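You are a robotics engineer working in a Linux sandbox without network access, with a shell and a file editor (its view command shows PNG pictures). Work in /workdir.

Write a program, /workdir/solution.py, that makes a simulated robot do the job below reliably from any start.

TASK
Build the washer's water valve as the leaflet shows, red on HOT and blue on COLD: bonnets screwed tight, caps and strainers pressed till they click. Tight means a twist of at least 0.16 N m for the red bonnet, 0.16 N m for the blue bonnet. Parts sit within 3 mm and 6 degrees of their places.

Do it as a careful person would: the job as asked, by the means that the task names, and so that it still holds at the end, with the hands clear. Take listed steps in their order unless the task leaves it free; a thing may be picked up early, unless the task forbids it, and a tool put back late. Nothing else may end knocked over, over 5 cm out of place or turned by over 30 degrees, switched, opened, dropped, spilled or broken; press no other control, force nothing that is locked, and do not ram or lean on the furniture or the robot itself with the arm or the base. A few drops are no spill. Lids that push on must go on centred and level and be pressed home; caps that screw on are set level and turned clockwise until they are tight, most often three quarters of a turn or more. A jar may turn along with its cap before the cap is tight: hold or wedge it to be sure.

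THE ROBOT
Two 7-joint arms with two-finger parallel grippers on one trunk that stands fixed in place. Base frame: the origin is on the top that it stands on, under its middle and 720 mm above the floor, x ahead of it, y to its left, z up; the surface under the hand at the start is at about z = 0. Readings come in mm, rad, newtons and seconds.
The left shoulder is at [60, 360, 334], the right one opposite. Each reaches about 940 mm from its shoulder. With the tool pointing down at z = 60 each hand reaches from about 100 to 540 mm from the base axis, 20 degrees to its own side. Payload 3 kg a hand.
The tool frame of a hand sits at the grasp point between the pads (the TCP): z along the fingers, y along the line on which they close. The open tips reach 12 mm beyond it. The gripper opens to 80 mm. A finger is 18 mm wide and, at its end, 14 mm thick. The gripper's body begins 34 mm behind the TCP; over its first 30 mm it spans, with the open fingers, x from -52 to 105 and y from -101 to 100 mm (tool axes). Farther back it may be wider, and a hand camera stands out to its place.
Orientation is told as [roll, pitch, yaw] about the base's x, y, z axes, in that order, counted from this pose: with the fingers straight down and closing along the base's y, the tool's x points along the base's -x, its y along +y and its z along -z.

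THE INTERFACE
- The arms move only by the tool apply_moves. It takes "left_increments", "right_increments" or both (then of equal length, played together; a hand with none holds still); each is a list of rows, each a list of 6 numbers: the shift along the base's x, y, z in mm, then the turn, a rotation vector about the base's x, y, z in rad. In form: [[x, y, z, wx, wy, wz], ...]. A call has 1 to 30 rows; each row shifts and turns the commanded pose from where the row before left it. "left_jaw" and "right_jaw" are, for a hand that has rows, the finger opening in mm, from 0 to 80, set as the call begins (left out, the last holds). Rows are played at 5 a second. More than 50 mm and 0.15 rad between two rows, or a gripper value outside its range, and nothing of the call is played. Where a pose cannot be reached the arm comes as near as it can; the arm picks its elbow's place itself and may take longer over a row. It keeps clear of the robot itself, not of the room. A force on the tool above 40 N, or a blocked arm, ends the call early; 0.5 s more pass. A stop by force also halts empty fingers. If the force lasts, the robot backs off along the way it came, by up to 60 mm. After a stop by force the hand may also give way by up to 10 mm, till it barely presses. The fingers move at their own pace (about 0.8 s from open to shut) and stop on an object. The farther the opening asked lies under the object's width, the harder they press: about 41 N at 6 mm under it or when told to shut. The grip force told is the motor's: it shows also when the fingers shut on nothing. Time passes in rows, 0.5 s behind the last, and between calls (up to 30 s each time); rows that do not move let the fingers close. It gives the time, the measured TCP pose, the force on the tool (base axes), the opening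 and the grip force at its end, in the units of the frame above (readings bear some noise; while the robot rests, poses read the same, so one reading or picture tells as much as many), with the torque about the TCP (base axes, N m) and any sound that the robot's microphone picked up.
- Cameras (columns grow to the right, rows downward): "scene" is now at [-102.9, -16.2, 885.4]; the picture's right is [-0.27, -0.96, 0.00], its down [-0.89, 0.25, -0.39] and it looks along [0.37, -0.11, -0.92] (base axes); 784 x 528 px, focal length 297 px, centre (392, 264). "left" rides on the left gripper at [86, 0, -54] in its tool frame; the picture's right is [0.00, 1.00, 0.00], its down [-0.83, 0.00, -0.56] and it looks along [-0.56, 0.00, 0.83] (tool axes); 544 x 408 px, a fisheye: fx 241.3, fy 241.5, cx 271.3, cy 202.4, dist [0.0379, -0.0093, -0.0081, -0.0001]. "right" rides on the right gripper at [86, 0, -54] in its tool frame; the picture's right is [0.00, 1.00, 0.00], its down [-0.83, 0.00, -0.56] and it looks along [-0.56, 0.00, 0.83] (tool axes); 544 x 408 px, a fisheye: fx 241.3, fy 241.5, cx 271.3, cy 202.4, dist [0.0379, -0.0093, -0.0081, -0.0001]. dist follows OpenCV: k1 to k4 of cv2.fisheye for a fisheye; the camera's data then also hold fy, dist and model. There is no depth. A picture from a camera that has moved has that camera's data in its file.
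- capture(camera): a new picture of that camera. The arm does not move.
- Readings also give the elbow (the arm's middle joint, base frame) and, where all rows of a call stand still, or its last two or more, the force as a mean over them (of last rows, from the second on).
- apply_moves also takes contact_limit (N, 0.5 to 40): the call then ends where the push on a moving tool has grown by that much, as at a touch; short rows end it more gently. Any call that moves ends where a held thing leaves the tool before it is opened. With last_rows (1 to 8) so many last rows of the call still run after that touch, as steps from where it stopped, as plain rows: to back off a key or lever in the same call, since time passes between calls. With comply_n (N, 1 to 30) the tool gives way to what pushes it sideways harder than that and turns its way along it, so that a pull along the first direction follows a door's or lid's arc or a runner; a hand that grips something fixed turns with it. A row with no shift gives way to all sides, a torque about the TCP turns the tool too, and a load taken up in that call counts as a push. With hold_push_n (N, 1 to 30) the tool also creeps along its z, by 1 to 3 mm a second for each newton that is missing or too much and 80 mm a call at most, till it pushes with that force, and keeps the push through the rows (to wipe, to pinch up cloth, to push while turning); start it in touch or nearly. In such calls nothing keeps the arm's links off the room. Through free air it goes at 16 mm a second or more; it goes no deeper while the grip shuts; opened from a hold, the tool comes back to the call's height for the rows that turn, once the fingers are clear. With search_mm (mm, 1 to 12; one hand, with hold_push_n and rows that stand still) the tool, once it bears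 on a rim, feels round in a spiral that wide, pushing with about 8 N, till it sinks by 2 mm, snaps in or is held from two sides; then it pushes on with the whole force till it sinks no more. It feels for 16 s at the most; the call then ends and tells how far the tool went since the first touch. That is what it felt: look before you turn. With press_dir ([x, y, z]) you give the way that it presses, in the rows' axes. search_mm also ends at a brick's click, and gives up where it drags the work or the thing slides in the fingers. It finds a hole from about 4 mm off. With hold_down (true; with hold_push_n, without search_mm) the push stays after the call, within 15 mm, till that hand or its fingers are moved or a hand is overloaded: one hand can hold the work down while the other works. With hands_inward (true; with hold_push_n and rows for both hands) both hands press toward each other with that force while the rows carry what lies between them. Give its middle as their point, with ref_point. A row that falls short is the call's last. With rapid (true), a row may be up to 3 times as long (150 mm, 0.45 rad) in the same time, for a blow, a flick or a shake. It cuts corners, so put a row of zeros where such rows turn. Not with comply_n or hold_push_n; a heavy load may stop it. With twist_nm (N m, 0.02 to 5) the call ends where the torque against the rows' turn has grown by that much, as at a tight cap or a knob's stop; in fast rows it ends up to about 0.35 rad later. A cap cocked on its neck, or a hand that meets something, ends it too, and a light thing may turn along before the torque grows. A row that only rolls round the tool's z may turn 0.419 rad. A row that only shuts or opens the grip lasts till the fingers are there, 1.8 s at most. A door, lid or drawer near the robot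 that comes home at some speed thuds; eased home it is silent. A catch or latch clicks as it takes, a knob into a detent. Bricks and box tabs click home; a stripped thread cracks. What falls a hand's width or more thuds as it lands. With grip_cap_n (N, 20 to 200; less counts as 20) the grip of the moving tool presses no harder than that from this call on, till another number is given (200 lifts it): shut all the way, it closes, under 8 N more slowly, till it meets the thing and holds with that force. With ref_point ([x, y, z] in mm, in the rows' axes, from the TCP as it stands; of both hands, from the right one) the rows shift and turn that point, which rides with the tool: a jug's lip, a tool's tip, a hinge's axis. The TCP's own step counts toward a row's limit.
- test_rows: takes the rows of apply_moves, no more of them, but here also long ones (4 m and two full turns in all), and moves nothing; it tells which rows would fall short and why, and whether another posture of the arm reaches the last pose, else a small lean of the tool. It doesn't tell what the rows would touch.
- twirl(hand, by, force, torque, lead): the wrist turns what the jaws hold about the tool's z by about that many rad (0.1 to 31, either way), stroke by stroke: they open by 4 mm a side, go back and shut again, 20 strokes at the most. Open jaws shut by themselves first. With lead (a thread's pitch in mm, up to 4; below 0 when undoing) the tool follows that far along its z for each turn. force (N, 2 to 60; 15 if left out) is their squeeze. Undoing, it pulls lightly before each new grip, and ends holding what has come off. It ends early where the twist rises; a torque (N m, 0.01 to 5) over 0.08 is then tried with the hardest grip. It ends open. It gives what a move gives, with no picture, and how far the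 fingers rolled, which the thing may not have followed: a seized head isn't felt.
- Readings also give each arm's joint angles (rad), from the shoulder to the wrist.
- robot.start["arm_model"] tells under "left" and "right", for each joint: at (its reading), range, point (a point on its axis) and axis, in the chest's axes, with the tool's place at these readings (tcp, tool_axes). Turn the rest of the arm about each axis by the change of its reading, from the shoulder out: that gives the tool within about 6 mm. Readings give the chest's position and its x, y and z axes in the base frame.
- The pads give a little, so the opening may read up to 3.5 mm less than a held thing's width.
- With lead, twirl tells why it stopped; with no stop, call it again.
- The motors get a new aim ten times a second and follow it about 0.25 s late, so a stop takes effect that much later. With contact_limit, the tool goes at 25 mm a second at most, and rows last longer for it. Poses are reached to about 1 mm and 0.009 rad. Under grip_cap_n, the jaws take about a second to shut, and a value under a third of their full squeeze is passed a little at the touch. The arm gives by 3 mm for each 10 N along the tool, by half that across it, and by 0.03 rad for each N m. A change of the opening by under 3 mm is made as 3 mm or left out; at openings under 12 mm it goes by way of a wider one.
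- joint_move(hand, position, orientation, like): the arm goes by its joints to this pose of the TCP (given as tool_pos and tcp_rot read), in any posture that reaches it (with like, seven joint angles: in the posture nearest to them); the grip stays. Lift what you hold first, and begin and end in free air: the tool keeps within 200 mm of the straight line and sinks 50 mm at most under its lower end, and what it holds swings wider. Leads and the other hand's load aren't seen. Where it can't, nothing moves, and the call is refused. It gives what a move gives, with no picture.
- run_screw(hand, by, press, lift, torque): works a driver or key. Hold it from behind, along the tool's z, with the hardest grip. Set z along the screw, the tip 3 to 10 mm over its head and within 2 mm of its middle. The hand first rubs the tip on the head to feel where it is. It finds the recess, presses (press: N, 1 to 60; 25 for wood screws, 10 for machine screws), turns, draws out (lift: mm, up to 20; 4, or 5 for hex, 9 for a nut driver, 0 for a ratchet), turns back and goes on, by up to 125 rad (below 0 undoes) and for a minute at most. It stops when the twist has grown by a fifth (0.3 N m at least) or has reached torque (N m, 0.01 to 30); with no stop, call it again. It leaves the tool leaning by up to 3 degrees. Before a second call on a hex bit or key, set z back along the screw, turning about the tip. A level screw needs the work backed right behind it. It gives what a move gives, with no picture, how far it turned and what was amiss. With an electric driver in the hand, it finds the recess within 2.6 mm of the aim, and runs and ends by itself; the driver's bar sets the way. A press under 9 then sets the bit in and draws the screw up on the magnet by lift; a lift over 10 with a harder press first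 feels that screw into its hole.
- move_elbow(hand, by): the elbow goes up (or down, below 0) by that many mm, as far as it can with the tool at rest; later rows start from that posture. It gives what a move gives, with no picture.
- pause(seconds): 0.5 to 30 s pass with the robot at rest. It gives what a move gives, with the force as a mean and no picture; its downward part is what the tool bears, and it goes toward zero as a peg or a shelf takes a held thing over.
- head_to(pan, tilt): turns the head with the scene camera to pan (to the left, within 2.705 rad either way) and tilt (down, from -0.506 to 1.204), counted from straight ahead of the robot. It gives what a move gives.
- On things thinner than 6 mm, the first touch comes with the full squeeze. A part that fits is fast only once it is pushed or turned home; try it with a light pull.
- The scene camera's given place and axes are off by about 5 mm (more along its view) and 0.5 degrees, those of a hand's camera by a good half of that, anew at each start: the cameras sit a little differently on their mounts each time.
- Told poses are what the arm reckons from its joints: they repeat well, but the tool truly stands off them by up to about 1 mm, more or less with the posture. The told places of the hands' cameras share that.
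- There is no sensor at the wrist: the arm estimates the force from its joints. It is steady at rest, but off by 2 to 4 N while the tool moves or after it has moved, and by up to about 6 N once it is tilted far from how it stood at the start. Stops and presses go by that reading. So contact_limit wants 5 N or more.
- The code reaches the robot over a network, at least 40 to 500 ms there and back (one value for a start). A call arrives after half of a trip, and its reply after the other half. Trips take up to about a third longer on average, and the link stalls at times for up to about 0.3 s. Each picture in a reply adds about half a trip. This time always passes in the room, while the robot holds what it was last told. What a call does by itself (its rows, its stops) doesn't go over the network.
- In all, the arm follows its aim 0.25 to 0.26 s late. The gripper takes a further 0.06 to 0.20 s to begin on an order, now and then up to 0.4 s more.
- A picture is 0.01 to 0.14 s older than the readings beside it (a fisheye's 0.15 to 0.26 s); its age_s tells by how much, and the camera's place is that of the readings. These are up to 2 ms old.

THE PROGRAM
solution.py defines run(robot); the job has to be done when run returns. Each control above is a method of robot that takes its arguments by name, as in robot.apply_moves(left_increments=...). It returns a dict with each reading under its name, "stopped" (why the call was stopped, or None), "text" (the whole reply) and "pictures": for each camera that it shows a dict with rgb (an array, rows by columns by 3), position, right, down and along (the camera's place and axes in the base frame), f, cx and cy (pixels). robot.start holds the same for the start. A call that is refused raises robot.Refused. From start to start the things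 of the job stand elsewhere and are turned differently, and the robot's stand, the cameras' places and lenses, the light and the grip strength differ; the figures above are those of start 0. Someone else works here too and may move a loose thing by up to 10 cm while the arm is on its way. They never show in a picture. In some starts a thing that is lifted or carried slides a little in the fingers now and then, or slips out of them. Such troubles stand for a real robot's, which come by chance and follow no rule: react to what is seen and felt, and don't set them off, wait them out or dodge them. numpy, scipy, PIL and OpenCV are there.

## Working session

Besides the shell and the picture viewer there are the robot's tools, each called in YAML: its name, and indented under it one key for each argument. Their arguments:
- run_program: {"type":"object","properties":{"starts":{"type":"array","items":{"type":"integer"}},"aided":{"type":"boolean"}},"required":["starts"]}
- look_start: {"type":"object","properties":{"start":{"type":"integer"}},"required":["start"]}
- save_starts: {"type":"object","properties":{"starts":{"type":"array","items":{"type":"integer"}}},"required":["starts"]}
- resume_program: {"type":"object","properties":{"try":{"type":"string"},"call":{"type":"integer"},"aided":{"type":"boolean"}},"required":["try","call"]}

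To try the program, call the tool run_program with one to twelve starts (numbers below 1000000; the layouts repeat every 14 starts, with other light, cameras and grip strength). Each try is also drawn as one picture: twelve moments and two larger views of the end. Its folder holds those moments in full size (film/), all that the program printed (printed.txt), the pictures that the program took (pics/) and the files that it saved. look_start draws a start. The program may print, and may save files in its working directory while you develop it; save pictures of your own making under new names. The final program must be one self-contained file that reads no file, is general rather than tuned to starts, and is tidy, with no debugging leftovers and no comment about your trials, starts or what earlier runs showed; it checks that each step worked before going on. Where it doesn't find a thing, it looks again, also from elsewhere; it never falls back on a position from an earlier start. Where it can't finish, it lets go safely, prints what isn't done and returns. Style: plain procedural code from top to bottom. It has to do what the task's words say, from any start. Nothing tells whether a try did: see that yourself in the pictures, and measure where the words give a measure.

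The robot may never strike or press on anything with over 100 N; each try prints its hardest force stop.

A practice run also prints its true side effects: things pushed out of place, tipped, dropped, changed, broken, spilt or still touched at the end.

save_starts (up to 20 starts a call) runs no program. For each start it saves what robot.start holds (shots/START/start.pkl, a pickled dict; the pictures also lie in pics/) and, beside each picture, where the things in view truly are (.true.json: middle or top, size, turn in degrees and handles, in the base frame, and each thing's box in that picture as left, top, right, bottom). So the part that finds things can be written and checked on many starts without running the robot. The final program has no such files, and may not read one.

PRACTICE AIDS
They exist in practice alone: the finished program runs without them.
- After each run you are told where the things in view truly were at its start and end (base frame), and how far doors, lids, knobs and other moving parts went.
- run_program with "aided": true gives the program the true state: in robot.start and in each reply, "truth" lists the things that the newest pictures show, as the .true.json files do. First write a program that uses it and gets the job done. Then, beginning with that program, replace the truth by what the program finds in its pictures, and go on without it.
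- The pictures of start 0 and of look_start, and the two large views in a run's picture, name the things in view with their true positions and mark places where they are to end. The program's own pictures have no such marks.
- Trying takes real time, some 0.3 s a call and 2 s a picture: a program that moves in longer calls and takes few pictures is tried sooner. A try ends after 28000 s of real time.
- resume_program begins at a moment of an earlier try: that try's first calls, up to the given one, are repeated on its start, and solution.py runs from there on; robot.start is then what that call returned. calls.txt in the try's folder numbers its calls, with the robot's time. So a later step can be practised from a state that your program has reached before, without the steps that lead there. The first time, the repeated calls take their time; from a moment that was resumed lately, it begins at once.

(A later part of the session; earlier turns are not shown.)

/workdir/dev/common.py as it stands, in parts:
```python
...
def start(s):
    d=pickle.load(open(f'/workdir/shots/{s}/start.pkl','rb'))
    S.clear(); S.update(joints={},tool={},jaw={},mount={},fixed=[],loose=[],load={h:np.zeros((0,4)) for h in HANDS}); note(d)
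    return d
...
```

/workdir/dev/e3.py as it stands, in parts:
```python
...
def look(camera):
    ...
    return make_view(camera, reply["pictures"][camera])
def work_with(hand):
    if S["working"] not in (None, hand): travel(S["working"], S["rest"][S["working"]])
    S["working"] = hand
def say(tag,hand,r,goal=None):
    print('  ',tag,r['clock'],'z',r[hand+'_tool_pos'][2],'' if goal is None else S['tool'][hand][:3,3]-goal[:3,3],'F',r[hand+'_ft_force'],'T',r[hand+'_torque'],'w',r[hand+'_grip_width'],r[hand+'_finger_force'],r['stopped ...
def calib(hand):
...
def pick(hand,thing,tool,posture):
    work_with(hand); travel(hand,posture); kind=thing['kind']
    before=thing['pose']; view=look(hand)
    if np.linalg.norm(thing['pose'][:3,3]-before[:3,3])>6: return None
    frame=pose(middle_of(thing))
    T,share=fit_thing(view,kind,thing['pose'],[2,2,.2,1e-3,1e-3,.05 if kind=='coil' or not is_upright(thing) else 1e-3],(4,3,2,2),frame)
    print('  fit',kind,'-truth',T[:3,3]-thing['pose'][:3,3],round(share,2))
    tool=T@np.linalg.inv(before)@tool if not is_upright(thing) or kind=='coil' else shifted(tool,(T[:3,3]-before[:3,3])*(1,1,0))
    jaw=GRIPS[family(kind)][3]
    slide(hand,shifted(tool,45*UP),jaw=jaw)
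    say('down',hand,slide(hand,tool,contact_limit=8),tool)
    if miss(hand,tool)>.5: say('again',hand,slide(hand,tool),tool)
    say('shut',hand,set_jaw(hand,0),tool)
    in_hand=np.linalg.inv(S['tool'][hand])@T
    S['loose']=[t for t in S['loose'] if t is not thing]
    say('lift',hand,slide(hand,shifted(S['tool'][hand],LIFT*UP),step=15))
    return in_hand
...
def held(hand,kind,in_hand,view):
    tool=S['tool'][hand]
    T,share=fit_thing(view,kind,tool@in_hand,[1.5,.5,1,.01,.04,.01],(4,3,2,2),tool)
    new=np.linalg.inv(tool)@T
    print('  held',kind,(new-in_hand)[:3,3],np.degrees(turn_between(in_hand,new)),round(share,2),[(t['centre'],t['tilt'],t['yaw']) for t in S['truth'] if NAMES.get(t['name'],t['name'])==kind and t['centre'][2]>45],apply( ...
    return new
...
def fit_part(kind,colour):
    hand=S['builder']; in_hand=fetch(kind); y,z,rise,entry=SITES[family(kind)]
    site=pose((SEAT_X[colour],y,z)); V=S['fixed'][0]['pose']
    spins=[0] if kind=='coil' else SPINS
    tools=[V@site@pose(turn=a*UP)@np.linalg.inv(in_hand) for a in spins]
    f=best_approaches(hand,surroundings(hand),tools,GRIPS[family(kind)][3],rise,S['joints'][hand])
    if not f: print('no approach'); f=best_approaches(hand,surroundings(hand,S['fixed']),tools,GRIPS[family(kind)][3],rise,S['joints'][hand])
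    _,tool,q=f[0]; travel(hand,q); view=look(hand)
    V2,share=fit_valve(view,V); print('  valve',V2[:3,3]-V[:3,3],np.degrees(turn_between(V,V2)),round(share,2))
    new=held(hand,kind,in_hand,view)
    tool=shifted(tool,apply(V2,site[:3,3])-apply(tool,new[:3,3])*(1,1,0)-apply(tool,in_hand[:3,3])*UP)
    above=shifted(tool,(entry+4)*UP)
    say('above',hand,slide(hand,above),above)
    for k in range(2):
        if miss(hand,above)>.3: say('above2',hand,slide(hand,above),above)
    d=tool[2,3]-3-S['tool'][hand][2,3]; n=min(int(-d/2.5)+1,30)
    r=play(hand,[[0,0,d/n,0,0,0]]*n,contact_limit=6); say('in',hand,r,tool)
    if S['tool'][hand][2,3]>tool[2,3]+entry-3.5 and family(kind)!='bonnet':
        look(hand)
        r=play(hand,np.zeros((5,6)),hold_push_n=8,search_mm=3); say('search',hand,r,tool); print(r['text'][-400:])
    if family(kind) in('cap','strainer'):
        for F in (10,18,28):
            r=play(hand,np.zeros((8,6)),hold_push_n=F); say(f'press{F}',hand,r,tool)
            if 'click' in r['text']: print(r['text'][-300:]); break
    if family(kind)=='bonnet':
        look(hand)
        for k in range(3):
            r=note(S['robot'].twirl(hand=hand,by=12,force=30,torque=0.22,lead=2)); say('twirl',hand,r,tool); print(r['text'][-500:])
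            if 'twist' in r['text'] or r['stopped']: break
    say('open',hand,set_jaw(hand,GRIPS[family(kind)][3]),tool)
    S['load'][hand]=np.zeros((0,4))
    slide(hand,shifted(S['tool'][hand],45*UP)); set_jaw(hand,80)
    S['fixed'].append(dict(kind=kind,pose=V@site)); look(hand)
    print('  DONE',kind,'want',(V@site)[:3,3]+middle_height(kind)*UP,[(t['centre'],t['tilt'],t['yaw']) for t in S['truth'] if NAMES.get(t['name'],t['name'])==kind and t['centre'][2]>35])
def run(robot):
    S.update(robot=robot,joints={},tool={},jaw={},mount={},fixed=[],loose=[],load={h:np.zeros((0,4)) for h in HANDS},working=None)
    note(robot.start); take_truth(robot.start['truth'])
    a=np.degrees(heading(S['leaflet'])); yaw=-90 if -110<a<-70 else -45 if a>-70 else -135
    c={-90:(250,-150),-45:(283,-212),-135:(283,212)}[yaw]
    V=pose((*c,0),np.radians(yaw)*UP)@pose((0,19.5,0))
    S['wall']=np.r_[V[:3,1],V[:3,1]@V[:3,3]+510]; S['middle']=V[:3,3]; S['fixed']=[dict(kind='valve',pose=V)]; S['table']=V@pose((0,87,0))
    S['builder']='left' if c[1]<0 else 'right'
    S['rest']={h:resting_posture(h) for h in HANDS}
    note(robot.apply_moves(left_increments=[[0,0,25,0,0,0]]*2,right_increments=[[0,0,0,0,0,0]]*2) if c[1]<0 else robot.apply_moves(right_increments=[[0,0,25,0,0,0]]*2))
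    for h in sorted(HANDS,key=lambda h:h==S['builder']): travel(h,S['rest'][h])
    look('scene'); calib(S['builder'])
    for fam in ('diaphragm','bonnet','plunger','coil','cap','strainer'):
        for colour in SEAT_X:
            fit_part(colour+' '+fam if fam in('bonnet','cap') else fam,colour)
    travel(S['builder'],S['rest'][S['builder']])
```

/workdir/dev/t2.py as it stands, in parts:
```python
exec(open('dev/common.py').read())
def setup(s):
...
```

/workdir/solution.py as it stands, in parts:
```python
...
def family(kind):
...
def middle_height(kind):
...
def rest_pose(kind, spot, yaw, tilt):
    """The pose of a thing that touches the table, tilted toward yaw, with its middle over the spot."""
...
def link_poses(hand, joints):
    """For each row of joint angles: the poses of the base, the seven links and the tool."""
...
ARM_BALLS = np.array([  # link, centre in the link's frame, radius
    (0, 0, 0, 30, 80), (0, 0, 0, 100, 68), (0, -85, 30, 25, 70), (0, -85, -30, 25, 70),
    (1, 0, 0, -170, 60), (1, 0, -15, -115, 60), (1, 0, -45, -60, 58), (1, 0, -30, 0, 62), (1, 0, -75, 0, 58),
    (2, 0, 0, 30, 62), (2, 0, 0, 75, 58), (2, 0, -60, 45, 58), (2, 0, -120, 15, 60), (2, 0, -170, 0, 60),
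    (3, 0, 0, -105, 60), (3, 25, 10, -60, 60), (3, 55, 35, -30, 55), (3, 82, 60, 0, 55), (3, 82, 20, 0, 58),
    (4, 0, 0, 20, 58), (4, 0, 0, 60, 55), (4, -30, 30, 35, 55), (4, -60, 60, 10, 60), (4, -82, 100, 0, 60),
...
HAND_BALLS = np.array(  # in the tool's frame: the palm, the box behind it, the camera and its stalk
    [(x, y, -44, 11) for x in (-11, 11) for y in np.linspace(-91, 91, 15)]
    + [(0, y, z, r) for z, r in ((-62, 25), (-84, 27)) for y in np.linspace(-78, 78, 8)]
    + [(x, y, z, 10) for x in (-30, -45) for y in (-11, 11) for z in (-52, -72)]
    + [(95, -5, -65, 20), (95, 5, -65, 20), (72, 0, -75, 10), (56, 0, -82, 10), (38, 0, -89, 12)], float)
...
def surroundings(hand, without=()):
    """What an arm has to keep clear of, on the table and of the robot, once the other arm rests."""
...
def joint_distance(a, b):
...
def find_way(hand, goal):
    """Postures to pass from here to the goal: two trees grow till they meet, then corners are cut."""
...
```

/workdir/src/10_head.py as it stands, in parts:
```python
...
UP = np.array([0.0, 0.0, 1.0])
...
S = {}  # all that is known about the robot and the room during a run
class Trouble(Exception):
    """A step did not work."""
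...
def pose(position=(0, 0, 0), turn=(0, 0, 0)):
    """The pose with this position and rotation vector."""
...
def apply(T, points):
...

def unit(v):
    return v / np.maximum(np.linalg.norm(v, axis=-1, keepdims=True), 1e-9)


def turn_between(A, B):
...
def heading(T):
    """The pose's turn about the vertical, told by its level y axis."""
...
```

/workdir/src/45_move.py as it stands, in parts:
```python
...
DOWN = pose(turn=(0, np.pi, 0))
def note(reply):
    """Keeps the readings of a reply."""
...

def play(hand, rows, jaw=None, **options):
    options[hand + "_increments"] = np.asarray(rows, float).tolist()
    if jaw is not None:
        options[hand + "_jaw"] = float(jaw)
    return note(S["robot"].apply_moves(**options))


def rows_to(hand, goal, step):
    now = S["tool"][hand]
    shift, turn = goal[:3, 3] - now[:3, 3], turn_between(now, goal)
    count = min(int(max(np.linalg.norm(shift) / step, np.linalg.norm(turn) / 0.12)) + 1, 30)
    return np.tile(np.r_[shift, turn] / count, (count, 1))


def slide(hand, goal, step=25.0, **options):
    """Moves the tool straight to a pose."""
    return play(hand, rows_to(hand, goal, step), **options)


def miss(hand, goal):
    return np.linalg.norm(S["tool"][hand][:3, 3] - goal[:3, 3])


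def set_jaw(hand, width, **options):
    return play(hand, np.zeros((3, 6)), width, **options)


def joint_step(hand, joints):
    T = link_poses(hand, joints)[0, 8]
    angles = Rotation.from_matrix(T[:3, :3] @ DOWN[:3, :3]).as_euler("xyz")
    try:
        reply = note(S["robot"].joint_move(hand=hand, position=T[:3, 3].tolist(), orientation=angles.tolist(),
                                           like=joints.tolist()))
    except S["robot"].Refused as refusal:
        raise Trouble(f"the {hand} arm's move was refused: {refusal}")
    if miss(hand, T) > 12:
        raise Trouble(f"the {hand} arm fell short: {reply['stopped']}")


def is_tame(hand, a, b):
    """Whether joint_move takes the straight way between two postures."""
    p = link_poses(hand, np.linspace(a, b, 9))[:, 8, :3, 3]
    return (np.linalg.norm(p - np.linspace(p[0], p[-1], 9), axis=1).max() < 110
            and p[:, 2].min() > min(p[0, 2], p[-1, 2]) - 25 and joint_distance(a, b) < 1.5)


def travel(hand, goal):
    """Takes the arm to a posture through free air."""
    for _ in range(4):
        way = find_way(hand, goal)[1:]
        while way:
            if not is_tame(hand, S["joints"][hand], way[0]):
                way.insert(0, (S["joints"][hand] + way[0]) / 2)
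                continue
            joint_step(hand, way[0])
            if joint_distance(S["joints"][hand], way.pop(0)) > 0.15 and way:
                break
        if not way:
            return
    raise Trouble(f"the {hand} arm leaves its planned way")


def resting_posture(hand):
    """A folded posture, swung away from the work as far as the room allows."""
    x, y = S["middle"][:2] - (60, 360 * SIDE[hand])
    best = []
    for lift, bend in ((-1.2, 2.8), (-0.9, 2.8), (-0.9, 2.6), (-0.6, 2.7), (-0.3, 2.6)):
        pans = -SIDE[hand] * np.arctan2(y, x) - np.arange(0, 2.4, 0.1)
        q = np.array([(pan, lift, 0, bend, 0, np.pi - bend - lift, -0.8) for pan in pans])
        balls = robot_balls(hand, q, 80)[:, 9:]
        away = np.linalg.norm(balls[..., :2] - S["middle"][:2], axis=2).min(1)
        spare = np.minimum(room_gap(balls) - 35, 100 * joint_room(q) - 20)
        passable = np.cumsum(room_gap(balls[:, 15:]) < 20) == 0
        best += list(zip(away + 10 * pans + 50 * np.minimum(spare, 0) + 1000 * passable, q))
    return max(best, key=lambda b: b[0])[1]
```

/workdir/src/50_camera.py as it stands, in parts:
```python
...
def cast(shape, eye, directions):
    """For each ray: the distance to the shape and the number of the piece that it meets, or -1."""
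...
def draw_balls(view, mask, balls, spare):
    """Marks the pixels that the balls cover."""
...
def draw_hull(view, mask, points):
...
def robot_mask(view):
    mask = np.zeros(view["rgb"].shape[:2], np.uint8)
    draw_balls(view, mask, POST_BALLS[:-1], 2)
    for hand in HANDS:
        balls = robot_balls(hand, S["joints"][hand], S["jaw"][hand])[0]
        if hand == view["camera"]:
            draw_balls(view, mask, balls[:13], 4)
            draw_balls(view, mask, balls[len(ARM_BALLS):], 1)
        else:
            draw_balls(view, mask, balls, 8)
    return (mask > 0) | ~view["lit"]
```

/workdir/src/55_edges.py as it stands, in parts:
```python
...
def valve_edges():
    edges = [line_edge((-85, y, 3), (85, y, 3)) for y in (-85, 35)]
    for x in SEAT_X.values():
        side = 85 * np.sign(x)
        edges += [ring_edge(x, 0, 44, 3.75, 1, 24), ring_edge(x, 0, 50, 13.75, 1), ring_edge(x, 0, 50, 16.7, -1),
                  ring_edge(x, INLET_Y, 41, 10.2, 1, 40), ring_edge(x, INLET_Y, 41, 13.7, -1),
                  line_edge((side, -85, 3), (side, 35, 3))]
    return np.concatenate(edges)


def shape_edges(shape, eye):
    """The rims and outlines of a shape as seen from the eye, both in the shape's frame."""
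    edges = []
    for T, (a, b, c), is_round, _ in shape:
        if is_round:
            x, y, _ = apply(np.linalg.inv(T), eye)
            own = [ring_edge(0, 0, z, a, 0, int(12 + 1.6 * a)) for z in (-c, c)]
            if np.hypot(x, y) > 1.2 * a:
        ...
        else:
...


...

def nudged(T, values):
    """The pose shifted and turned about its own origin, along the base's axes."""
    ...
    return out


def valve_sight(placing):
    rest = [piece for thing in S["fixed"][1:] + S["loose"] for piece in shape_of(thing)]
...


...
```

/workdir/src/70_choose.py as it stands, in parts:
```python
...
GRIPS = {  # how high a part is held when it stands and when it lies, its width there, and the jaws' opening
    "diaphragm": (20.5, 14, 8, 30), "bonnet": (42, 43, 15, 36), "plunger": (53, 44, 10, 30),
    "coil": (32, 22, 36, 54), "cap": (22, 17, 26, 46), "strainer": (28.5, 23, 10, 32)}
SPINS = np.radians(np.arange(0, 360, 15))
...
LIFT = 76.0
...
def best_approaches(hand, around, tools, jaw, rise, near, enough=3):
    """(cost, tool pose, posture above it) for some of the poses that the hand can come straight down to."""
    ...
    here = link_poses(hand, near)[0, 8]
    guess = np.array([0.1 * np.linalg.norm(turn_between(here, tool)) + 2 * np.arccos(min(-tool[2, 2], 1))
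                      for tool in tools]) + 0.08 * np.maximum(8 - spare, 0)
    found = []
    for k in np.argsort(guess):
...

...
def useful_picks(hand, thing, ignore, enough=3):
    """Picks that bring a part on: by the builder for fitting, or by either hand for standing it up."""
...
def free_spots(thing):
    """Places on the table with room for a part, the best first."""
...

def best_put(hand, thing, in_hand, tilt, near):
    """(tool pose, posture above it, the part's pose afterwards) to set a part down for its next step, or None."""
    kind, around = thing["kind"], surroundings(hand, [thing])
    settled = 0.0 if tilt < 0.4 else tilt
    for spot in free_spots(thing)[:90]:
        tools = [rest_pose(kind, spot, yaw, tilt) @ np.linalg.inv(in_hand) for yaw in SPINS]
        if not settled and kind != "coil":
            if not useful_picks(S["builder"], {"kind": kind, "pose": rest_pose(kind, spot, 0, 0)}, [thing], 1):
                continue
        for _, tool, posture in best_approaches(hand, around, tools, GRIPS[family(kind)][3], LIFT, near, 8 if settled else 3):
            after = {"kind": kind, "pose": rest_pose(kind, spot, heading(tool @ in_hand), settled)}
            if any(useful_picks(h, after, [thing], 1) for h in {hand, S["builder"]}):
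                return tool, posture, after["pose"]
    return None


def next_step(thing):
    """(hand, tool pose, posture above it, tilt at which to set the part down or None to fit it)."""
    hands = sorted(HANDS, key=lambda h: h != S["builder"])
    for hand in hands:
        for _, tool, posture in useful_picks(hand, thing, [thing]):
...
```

View /workdir/a.png

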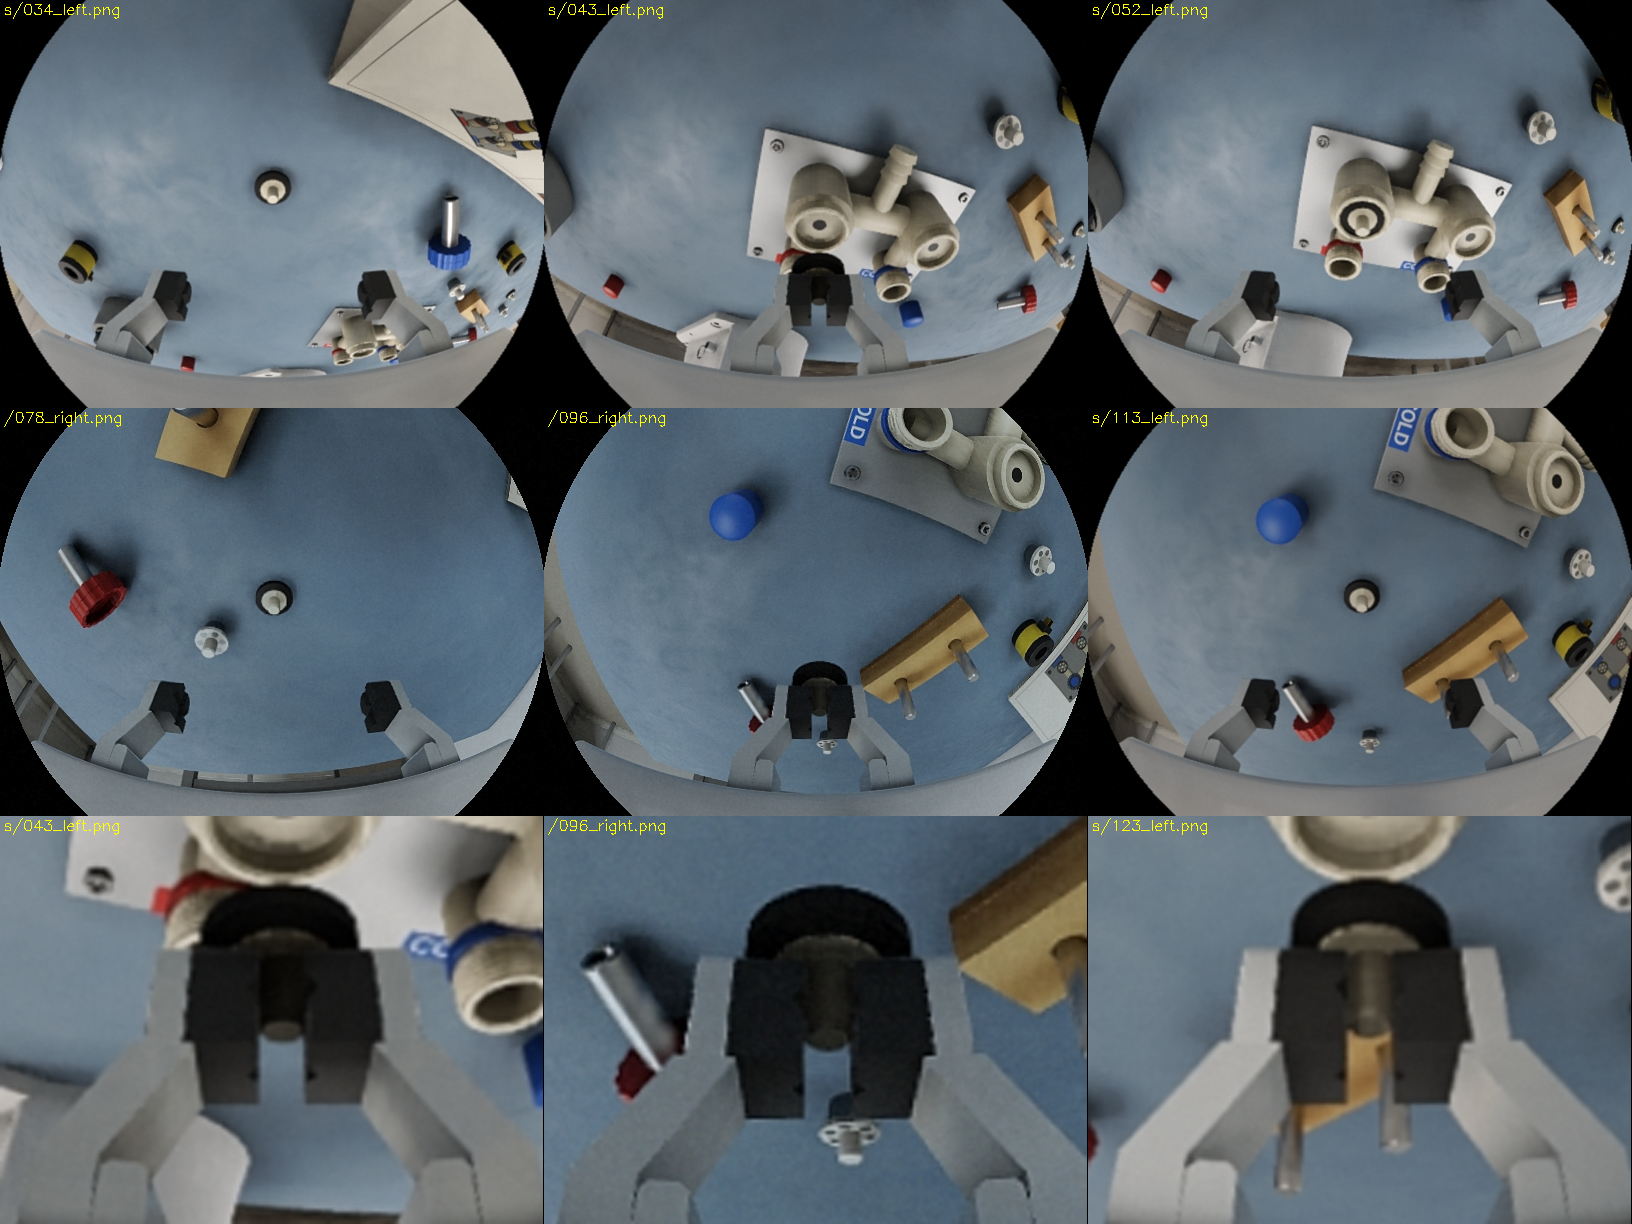

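```bash
cd /workdir; python3 - <<'E'
import re
s=open('src/45_move.py').read()
a=s.index('def play'); b=s.index('def miss')
s=s[:a]+'''def play(hand, rows, jaw=None, **options):
    """Plays rows, and keeps the pose that they command, which the arm only comes near."""
    rows = np.asarray(rows, float)
    options[hand + "_increments"] = rows.tolist()
    if jaw is not None:
        options[hand + "_jaw"] = float(jaw)
    aim = nudged(aim_of(hand), rows.sum(0))
    reply = note(S["robot"].apply_moves(**options))
    S["aim"][hand] = S["tool"][hand] if reply["stopped"] or "hold_push_n" in options else aim
    return reply


def aim_of(hand):
    aim = S["aim"].get(hand, S["tool"][hand])
    near = miss(hand, aim) < 1.6 and np.linalg.norm(turn_between(aim, S["tool"][hand])) < 0.02
    return aim if near else S["tool"][hand]


def slide(hand, goal, step=25.0, **options):
    """Moves the tool straight to a pose."""
    now = aim_of(hand)
    shift, turn = goal[:3, 3] - now[:3, 3], turn_between(now, goal)
    count = min(int(max(np.linalg.norm(shift) / step, np.linalg.norm(turn) / 0.12)) + 1, 30)
    return play(hand, np.tile(np.r_[shift, turn] / count, (count, 1)), **options)


'''+s[b:]
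a=s.index('def joint_step'); b=s.index('def is_tame')
s=s[:a]+'''def joint_step(hand, joints):
    """Goes to a posture by the joints; tells whether the robot took the move."""
    T = link_poses(hand, joints)[0, 8]
    angles = Rotation.from_matrix(T[:3, :3] @ DOWN[:3, :3]).as_euler("xyz")
    try:
        reply = note(S["robot"].joint_move(hand=hand, position=T[:3, 3].tolist(), orientation=angles.tolist(),
                                           like=joints.tolist()))
    except S["robot"].Refused:
        return False
    S["aim"][hand] = T
    if miss(hand, T) > 12:
        raise Trouble(f"the {hand} arm fell short: {reply['stopped']}")
    return True


'''+s[b:]
a=s.index('def travel'); b=s.index('def resting')
s=s[:a]+'''def travel(hand, goal):
    """Takes the arm to a posture through free air, in shorter steps where a step is refused."""
    way, refusals = find_way(hand, goal)[1:], 0
    for _ in range(60):
        here = S["joints"][hand]
        if is_tame(hand, here, way[0]):
            if joint_step(hand, way[0]):
                if len(way) == 1:
                    return
                way = way[1:] if joint_distance(S["joints"][hand], way[0]) < 0.15 else find_way(hand, goal)[1:]
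                continue
            refusals += 1
            if refusals > 6:
                break
        way.insert(0, (here + way[0]) / 2)
    raise Trouble(f"the {hand} arm does not take its planned way")


'''+s[b:]
open('src/45_move.py','w').write(s)

s=open('src/55_edges.py').read()
a=s.index('def nudged'); b=s.index('def valve_sight')
nud=s[a:b]; s=s[:a]+s[b:]
s=s.replace('''    return np.concatenate(edges)


def in_sight''','''    edges = np.concatenate(edges)
    across = 0.7 * unit(np.cross(edges[:, :3] - eye, edges[:, 3:6]))
    colours = np.array([piece[3] for piece in shape] + ["none"])
    one, two = (colours[cast(shape, eye, unit(edges[:, :3] + side * across - eye))[1]] for side in (-1, 1))
    return edges[one != two]


def in_sight''').replace('"""The rims and outlines of a shape as seen from the eye, both in the shape\'s frame."""','"""The edges between colours that a shape shows to the eye, both in the shape\'s frame."""')
open('src/55_edges.py','w').write(s)
s=open('src/10_head.py').read()
s=s.replace('def unit(v)',nud+'def unit(v)')
open('src/10_head.py','w').write(s)

s=open('src/50_camera.py').read()
s=s.replace('''            draw_balls(view, mask, balls[len(ARM_BALLS):], 1)
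''','''            draw_balls(view, mask, balls[len(ARM_BALLS):len(ARM_BALLS) + len(HAND_BALLS)], 1)
            for side in (-1, 1):
                for y0, y1, z0, z1 in ((0, 15, -12, 13), (8, 27, -36, -6)):
                    corners = [(x, side * (S["jaw"][hand] / 2 + y), z) for x in (-10, 10) for y in (y0, y1) for z in (z0, z1)]
                    draw_hull(view, mask, apply(S["tool"][hand], corners))
''')
open('src/50_camera.py','w').write(s)

s=open('src/70_choose.py').read()
a=s.index('def best_put'); b=s.index('def next_step')
s=s[:a]+'''def best_put(hand, thing, in_hand, tilt, near):
    """(tool pose, posture above it, the part's pose afterwards) to set a part down for its next step, or None."""
    kind, around = thing["kind"], surroundings(hand, [thing])
    settled = 0.0 if tilt < 0.4 else tilt
    best, least = None, np.inf
    for rank, spot in enumerate(free_spots(thing)[:100]):
        if least < 1.2 + 0.04 * rank:
            break
        if not settled and kind != "coil":
            if not useful_picks(S["builder"], {"kind": kind, "pose": rest_pose(kind, spot, 0, 0)}, [thing], 1):
                continue
        tools = [rest_pose(kind, spot, yaw, tilt) @ np.linalg.inv(in_hand) for yaw in SPINS]
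        for cost, tool, posture in best_approaches(hand, around, tools, GRIPS[family(kind)][3], LIFT, near, 8 if settled else 4):
            after = {"kind": kind, "pose": rest_pose(kind, spot, heading(tool @ in_hand), settled)}
            if cost + 0.02 * rank < least and any(useful_picks(h, after, [thing], 1) for h in {hand, S["builder"]}):
                best, least = (tool, posture, after["pose"]), cost + 0.02 * rank
    return best


'''+s[b:]
s=s.replace('''    guess = np.array([0.1 * np.linalg.norm(turn_between(here, tool)) + 2 * np.arccos(min(-tool[2, 2], 1))
                      for tool in tools]) + 0.08 * np.maximum(8 - spare, 0)
''','''    turns = np.array([np.linalg.norm(turn_between(here, tool)) for tool in tools])
    leans = np.arccos(np.minimum([-tool[2, 2] for tool in tools], 1))
    guess = 0.1 * turns + 2 * (leans - leans.min()) + 0.08 * np.maximum(8 - spare, 0)
''')
open('src/70_choose.py','w').write(s)

s=open('dev/e3.py').read()
s=s.replace("    if miss(hand,tool)>.5: say('again',hand,slide(hand,tool),tool)\n","")
s=s.replace("""    for k in range(2):
        if miss(hand,above)>.3: say('above2',hand,slide(hand,above),above)
""","")
s=s.replace("new=held(hand,kind,in_hand,view)\n","held(hand,kind,in_hand,view); new=in_hand\n")
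s=s.replace("in_hand=np.linalg.inv(S['tool'][hand])@T\n","in_hand=np.linalg.inv(S['tool'][hand])@T; print('  offset',(in_hand-np.linalg.inv(tool)@T)[:3,3]); in_hand=np.linalg.inv(tool)@T\n")
s=s.replace("S.update(robot=robot,","S.update(robot=robot,aim={},").replace("; print(r['text'][-400:])","").replace("print(r['text'][-300:]); break","break").replace("; print(r['text'][-500:])","")
s=s.replace("r['stopped'],{k:v","str(r['stopped'])[-200:].replace('the commanded pose now lies on the row\\'s line, as far along as the tool got','').replace('the force on the tool changed by as much as was asked','touch'),{k:v")
s=s.replace("    view=look(hand)\n    if np.linalg","    view=look(hand)\n    if np.linalg")
s=s.replace("'  held',kind,(new-in_hand)[:3,3]","'  held',kind,np.round(np.r_[tool[:3,3],in_hand[:3,3]],1),(new-in_hand)[:3,3]")
s=s.replace("t['centre'][2]>45],apply(T,middle_height(kind)*UP))","np.linalg.norm(t['centre']-tool[:3,3])<45],apply(tool@in_hand,middle_height(kind)*UP))\n    KEEP.append((kind,hand,in_hand,tool,view['told'],S['mount'][hand],S['jaw'][hand],S['joints'][hand],S['truth'],(view['rgb']).astype(np.uint8))); import pickle; pickle.dump(KEEP,open('held.pkl','wb'))")
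s=s.replace("def work_with","KEEP=[]\ndef work_with")
open('dev/e3.py','w').write(s)
s=open('dev/common.py').read().replace("S.update(joints={}","S.update(aim={},working=None,joints={}"); open('dev/common.py','w').write(s)
E
export OMP_NUM_THREADS=1; timeout 300 python3 dev/t4.py 0 1 2 3  > /tmp/o1 2>&1 & timeout 300 python3 dev/t4.py 9 10 11 12 > /tmp/o2 2>&1; wait; cat /tmp/o1 /tmp/o2; cat src/*.py dev/e3.py > solution.py
```

```text
0 diaphra:L-0; diaphra:R-0>-0(539,-272)[2s] L-0; red bon:R-23>63(358,-363)[5s] L-0; blue bo:L14>14(351,-119)[0s] L-23>63(200,-69)[3s] L-0; plunger:L-0; plunger:L-0; coil:L-0; coil:L-0; red cap:L-0; blue ca:L-0; straine:L-0; straine:R-0>-0(426,-159)[0s] L-0 11
1 diaphra:L-0; diaphra:L-0; red bon:R-23>63(426,-159)[4s] L-0; blue bo:L0p>0(361,-54)[0s] L40>-46(313,-46)[2s] L-0; plunger:L-0; plunger:L-14>-14(426,-295)[0s] L-0; coil:L-14>-14(426,-159)[1s] L-0; coil:R-0>-0(426,-159)[0s] L-0; red cap:L-0; blue ca:R-0>-0(426,-159)[0s] L-0; straine:L-0; straine:R-0>-0(426,-159)[0s] L-0 9
2 diaphra:R-0; diaphra:R-14>-14(358,91)[3s] R-0; red bon:R40>-46(358,91)[3s] R-0; blue bo:R-23>63(449,227)[2s] R-0; plunger:R-0; ?; coil:R-14>-14(449,182)[0s] R-0; coil:R-26>-26(381,340)[1s] R-0; red cap:L-0>-0(449,272)[1s] R-0; blue ca:R14>14(200,-22)[2s] R-0; straine:L-0>-0(449,272)[1s] R-0; straine:R-0 13
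3 diaphra:L-0; diaphra:L-0; red bon:R-23>63(336,-386)[2s] L-0; blue bo:L-23>63(268,-46)[7s] L-0; plunger:L-0; plunger:L-0; coil:L-0; coil:R-0>-0(426,-159)[1s] L-0; red cap:L-0; blue ca:R-0>-0(336,-386)[6s] L-0; straine:L-14>-14(155,-114)[0s] L-0; straine:L-0 16
9 diaphra:L-0>-0(562,250)[12s] R-0; diaphra:R-14>-14(177,91)[3s] R-0; red bon:R-23>63(155,69)[3s] R-0; blue bo:L-23>63(494,227)[3s] R-0; plunger:R-0; plunger:R-0; coil:R-14>-14(155,114)[0s] R-0; coil:R-0; red cap:R-0; blue ca:R-0; straine:L-0>-0(449,272)[2s] R-0; straine:R-14>-14(426,159)[2s] R-0 26
10 diaphra:L-0; diaphra:L-14>-14(268,-363)[1s] L-0; red bon:L-23>63(200,-69)[2s] L-0; blue bo:L-0>-0(307,-69)[0s] L40>-46(177,-46)[5s] L-0; plunger:L-0; plunger:L-14>-14(517,-295)[1s] L-0; coil:L-0; coil:R-0>-0(426,-159)[0s] L-0; red cap:L-14>-14(426,-159)[0s] L-0; blue ca:L-0; straine:L-0; straine:L-0 10
11 diaphra:L-0; diaphra:L-0; red bon:R-23>63(268,-363)[2s] L-0; blue bo:R14>14(240,-54)[4s] L-23>63(177,-46)[2s] L-0; plunger:L-0; plunger:L-0; coil:L-0; coil:L-14>-14(155,-114)[0s] L-0; red cap:L-0; ?; straine:L46>46(177,-91)[0s] L-0; straine:L-14>-14(404,-318)[0s] L-0 10
12 diaphra:L-0; diaphra:R-0>-0(356,-22)[2s] L-0; red bon:R46>-46(356,-22)[4s] L-0; blue bo:L40>-46(356,-22)[6s] L-0; plunger:L14>14(324,-310)[0s] L-0; plunger:L14>14(324,-310)[1s] L-0; coil:L-0; coil:L-14>-14(324,-310)[0s] L-0; red cap:L-0; blue ca:L-0; straine:L-0; straine:L-0 14
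```

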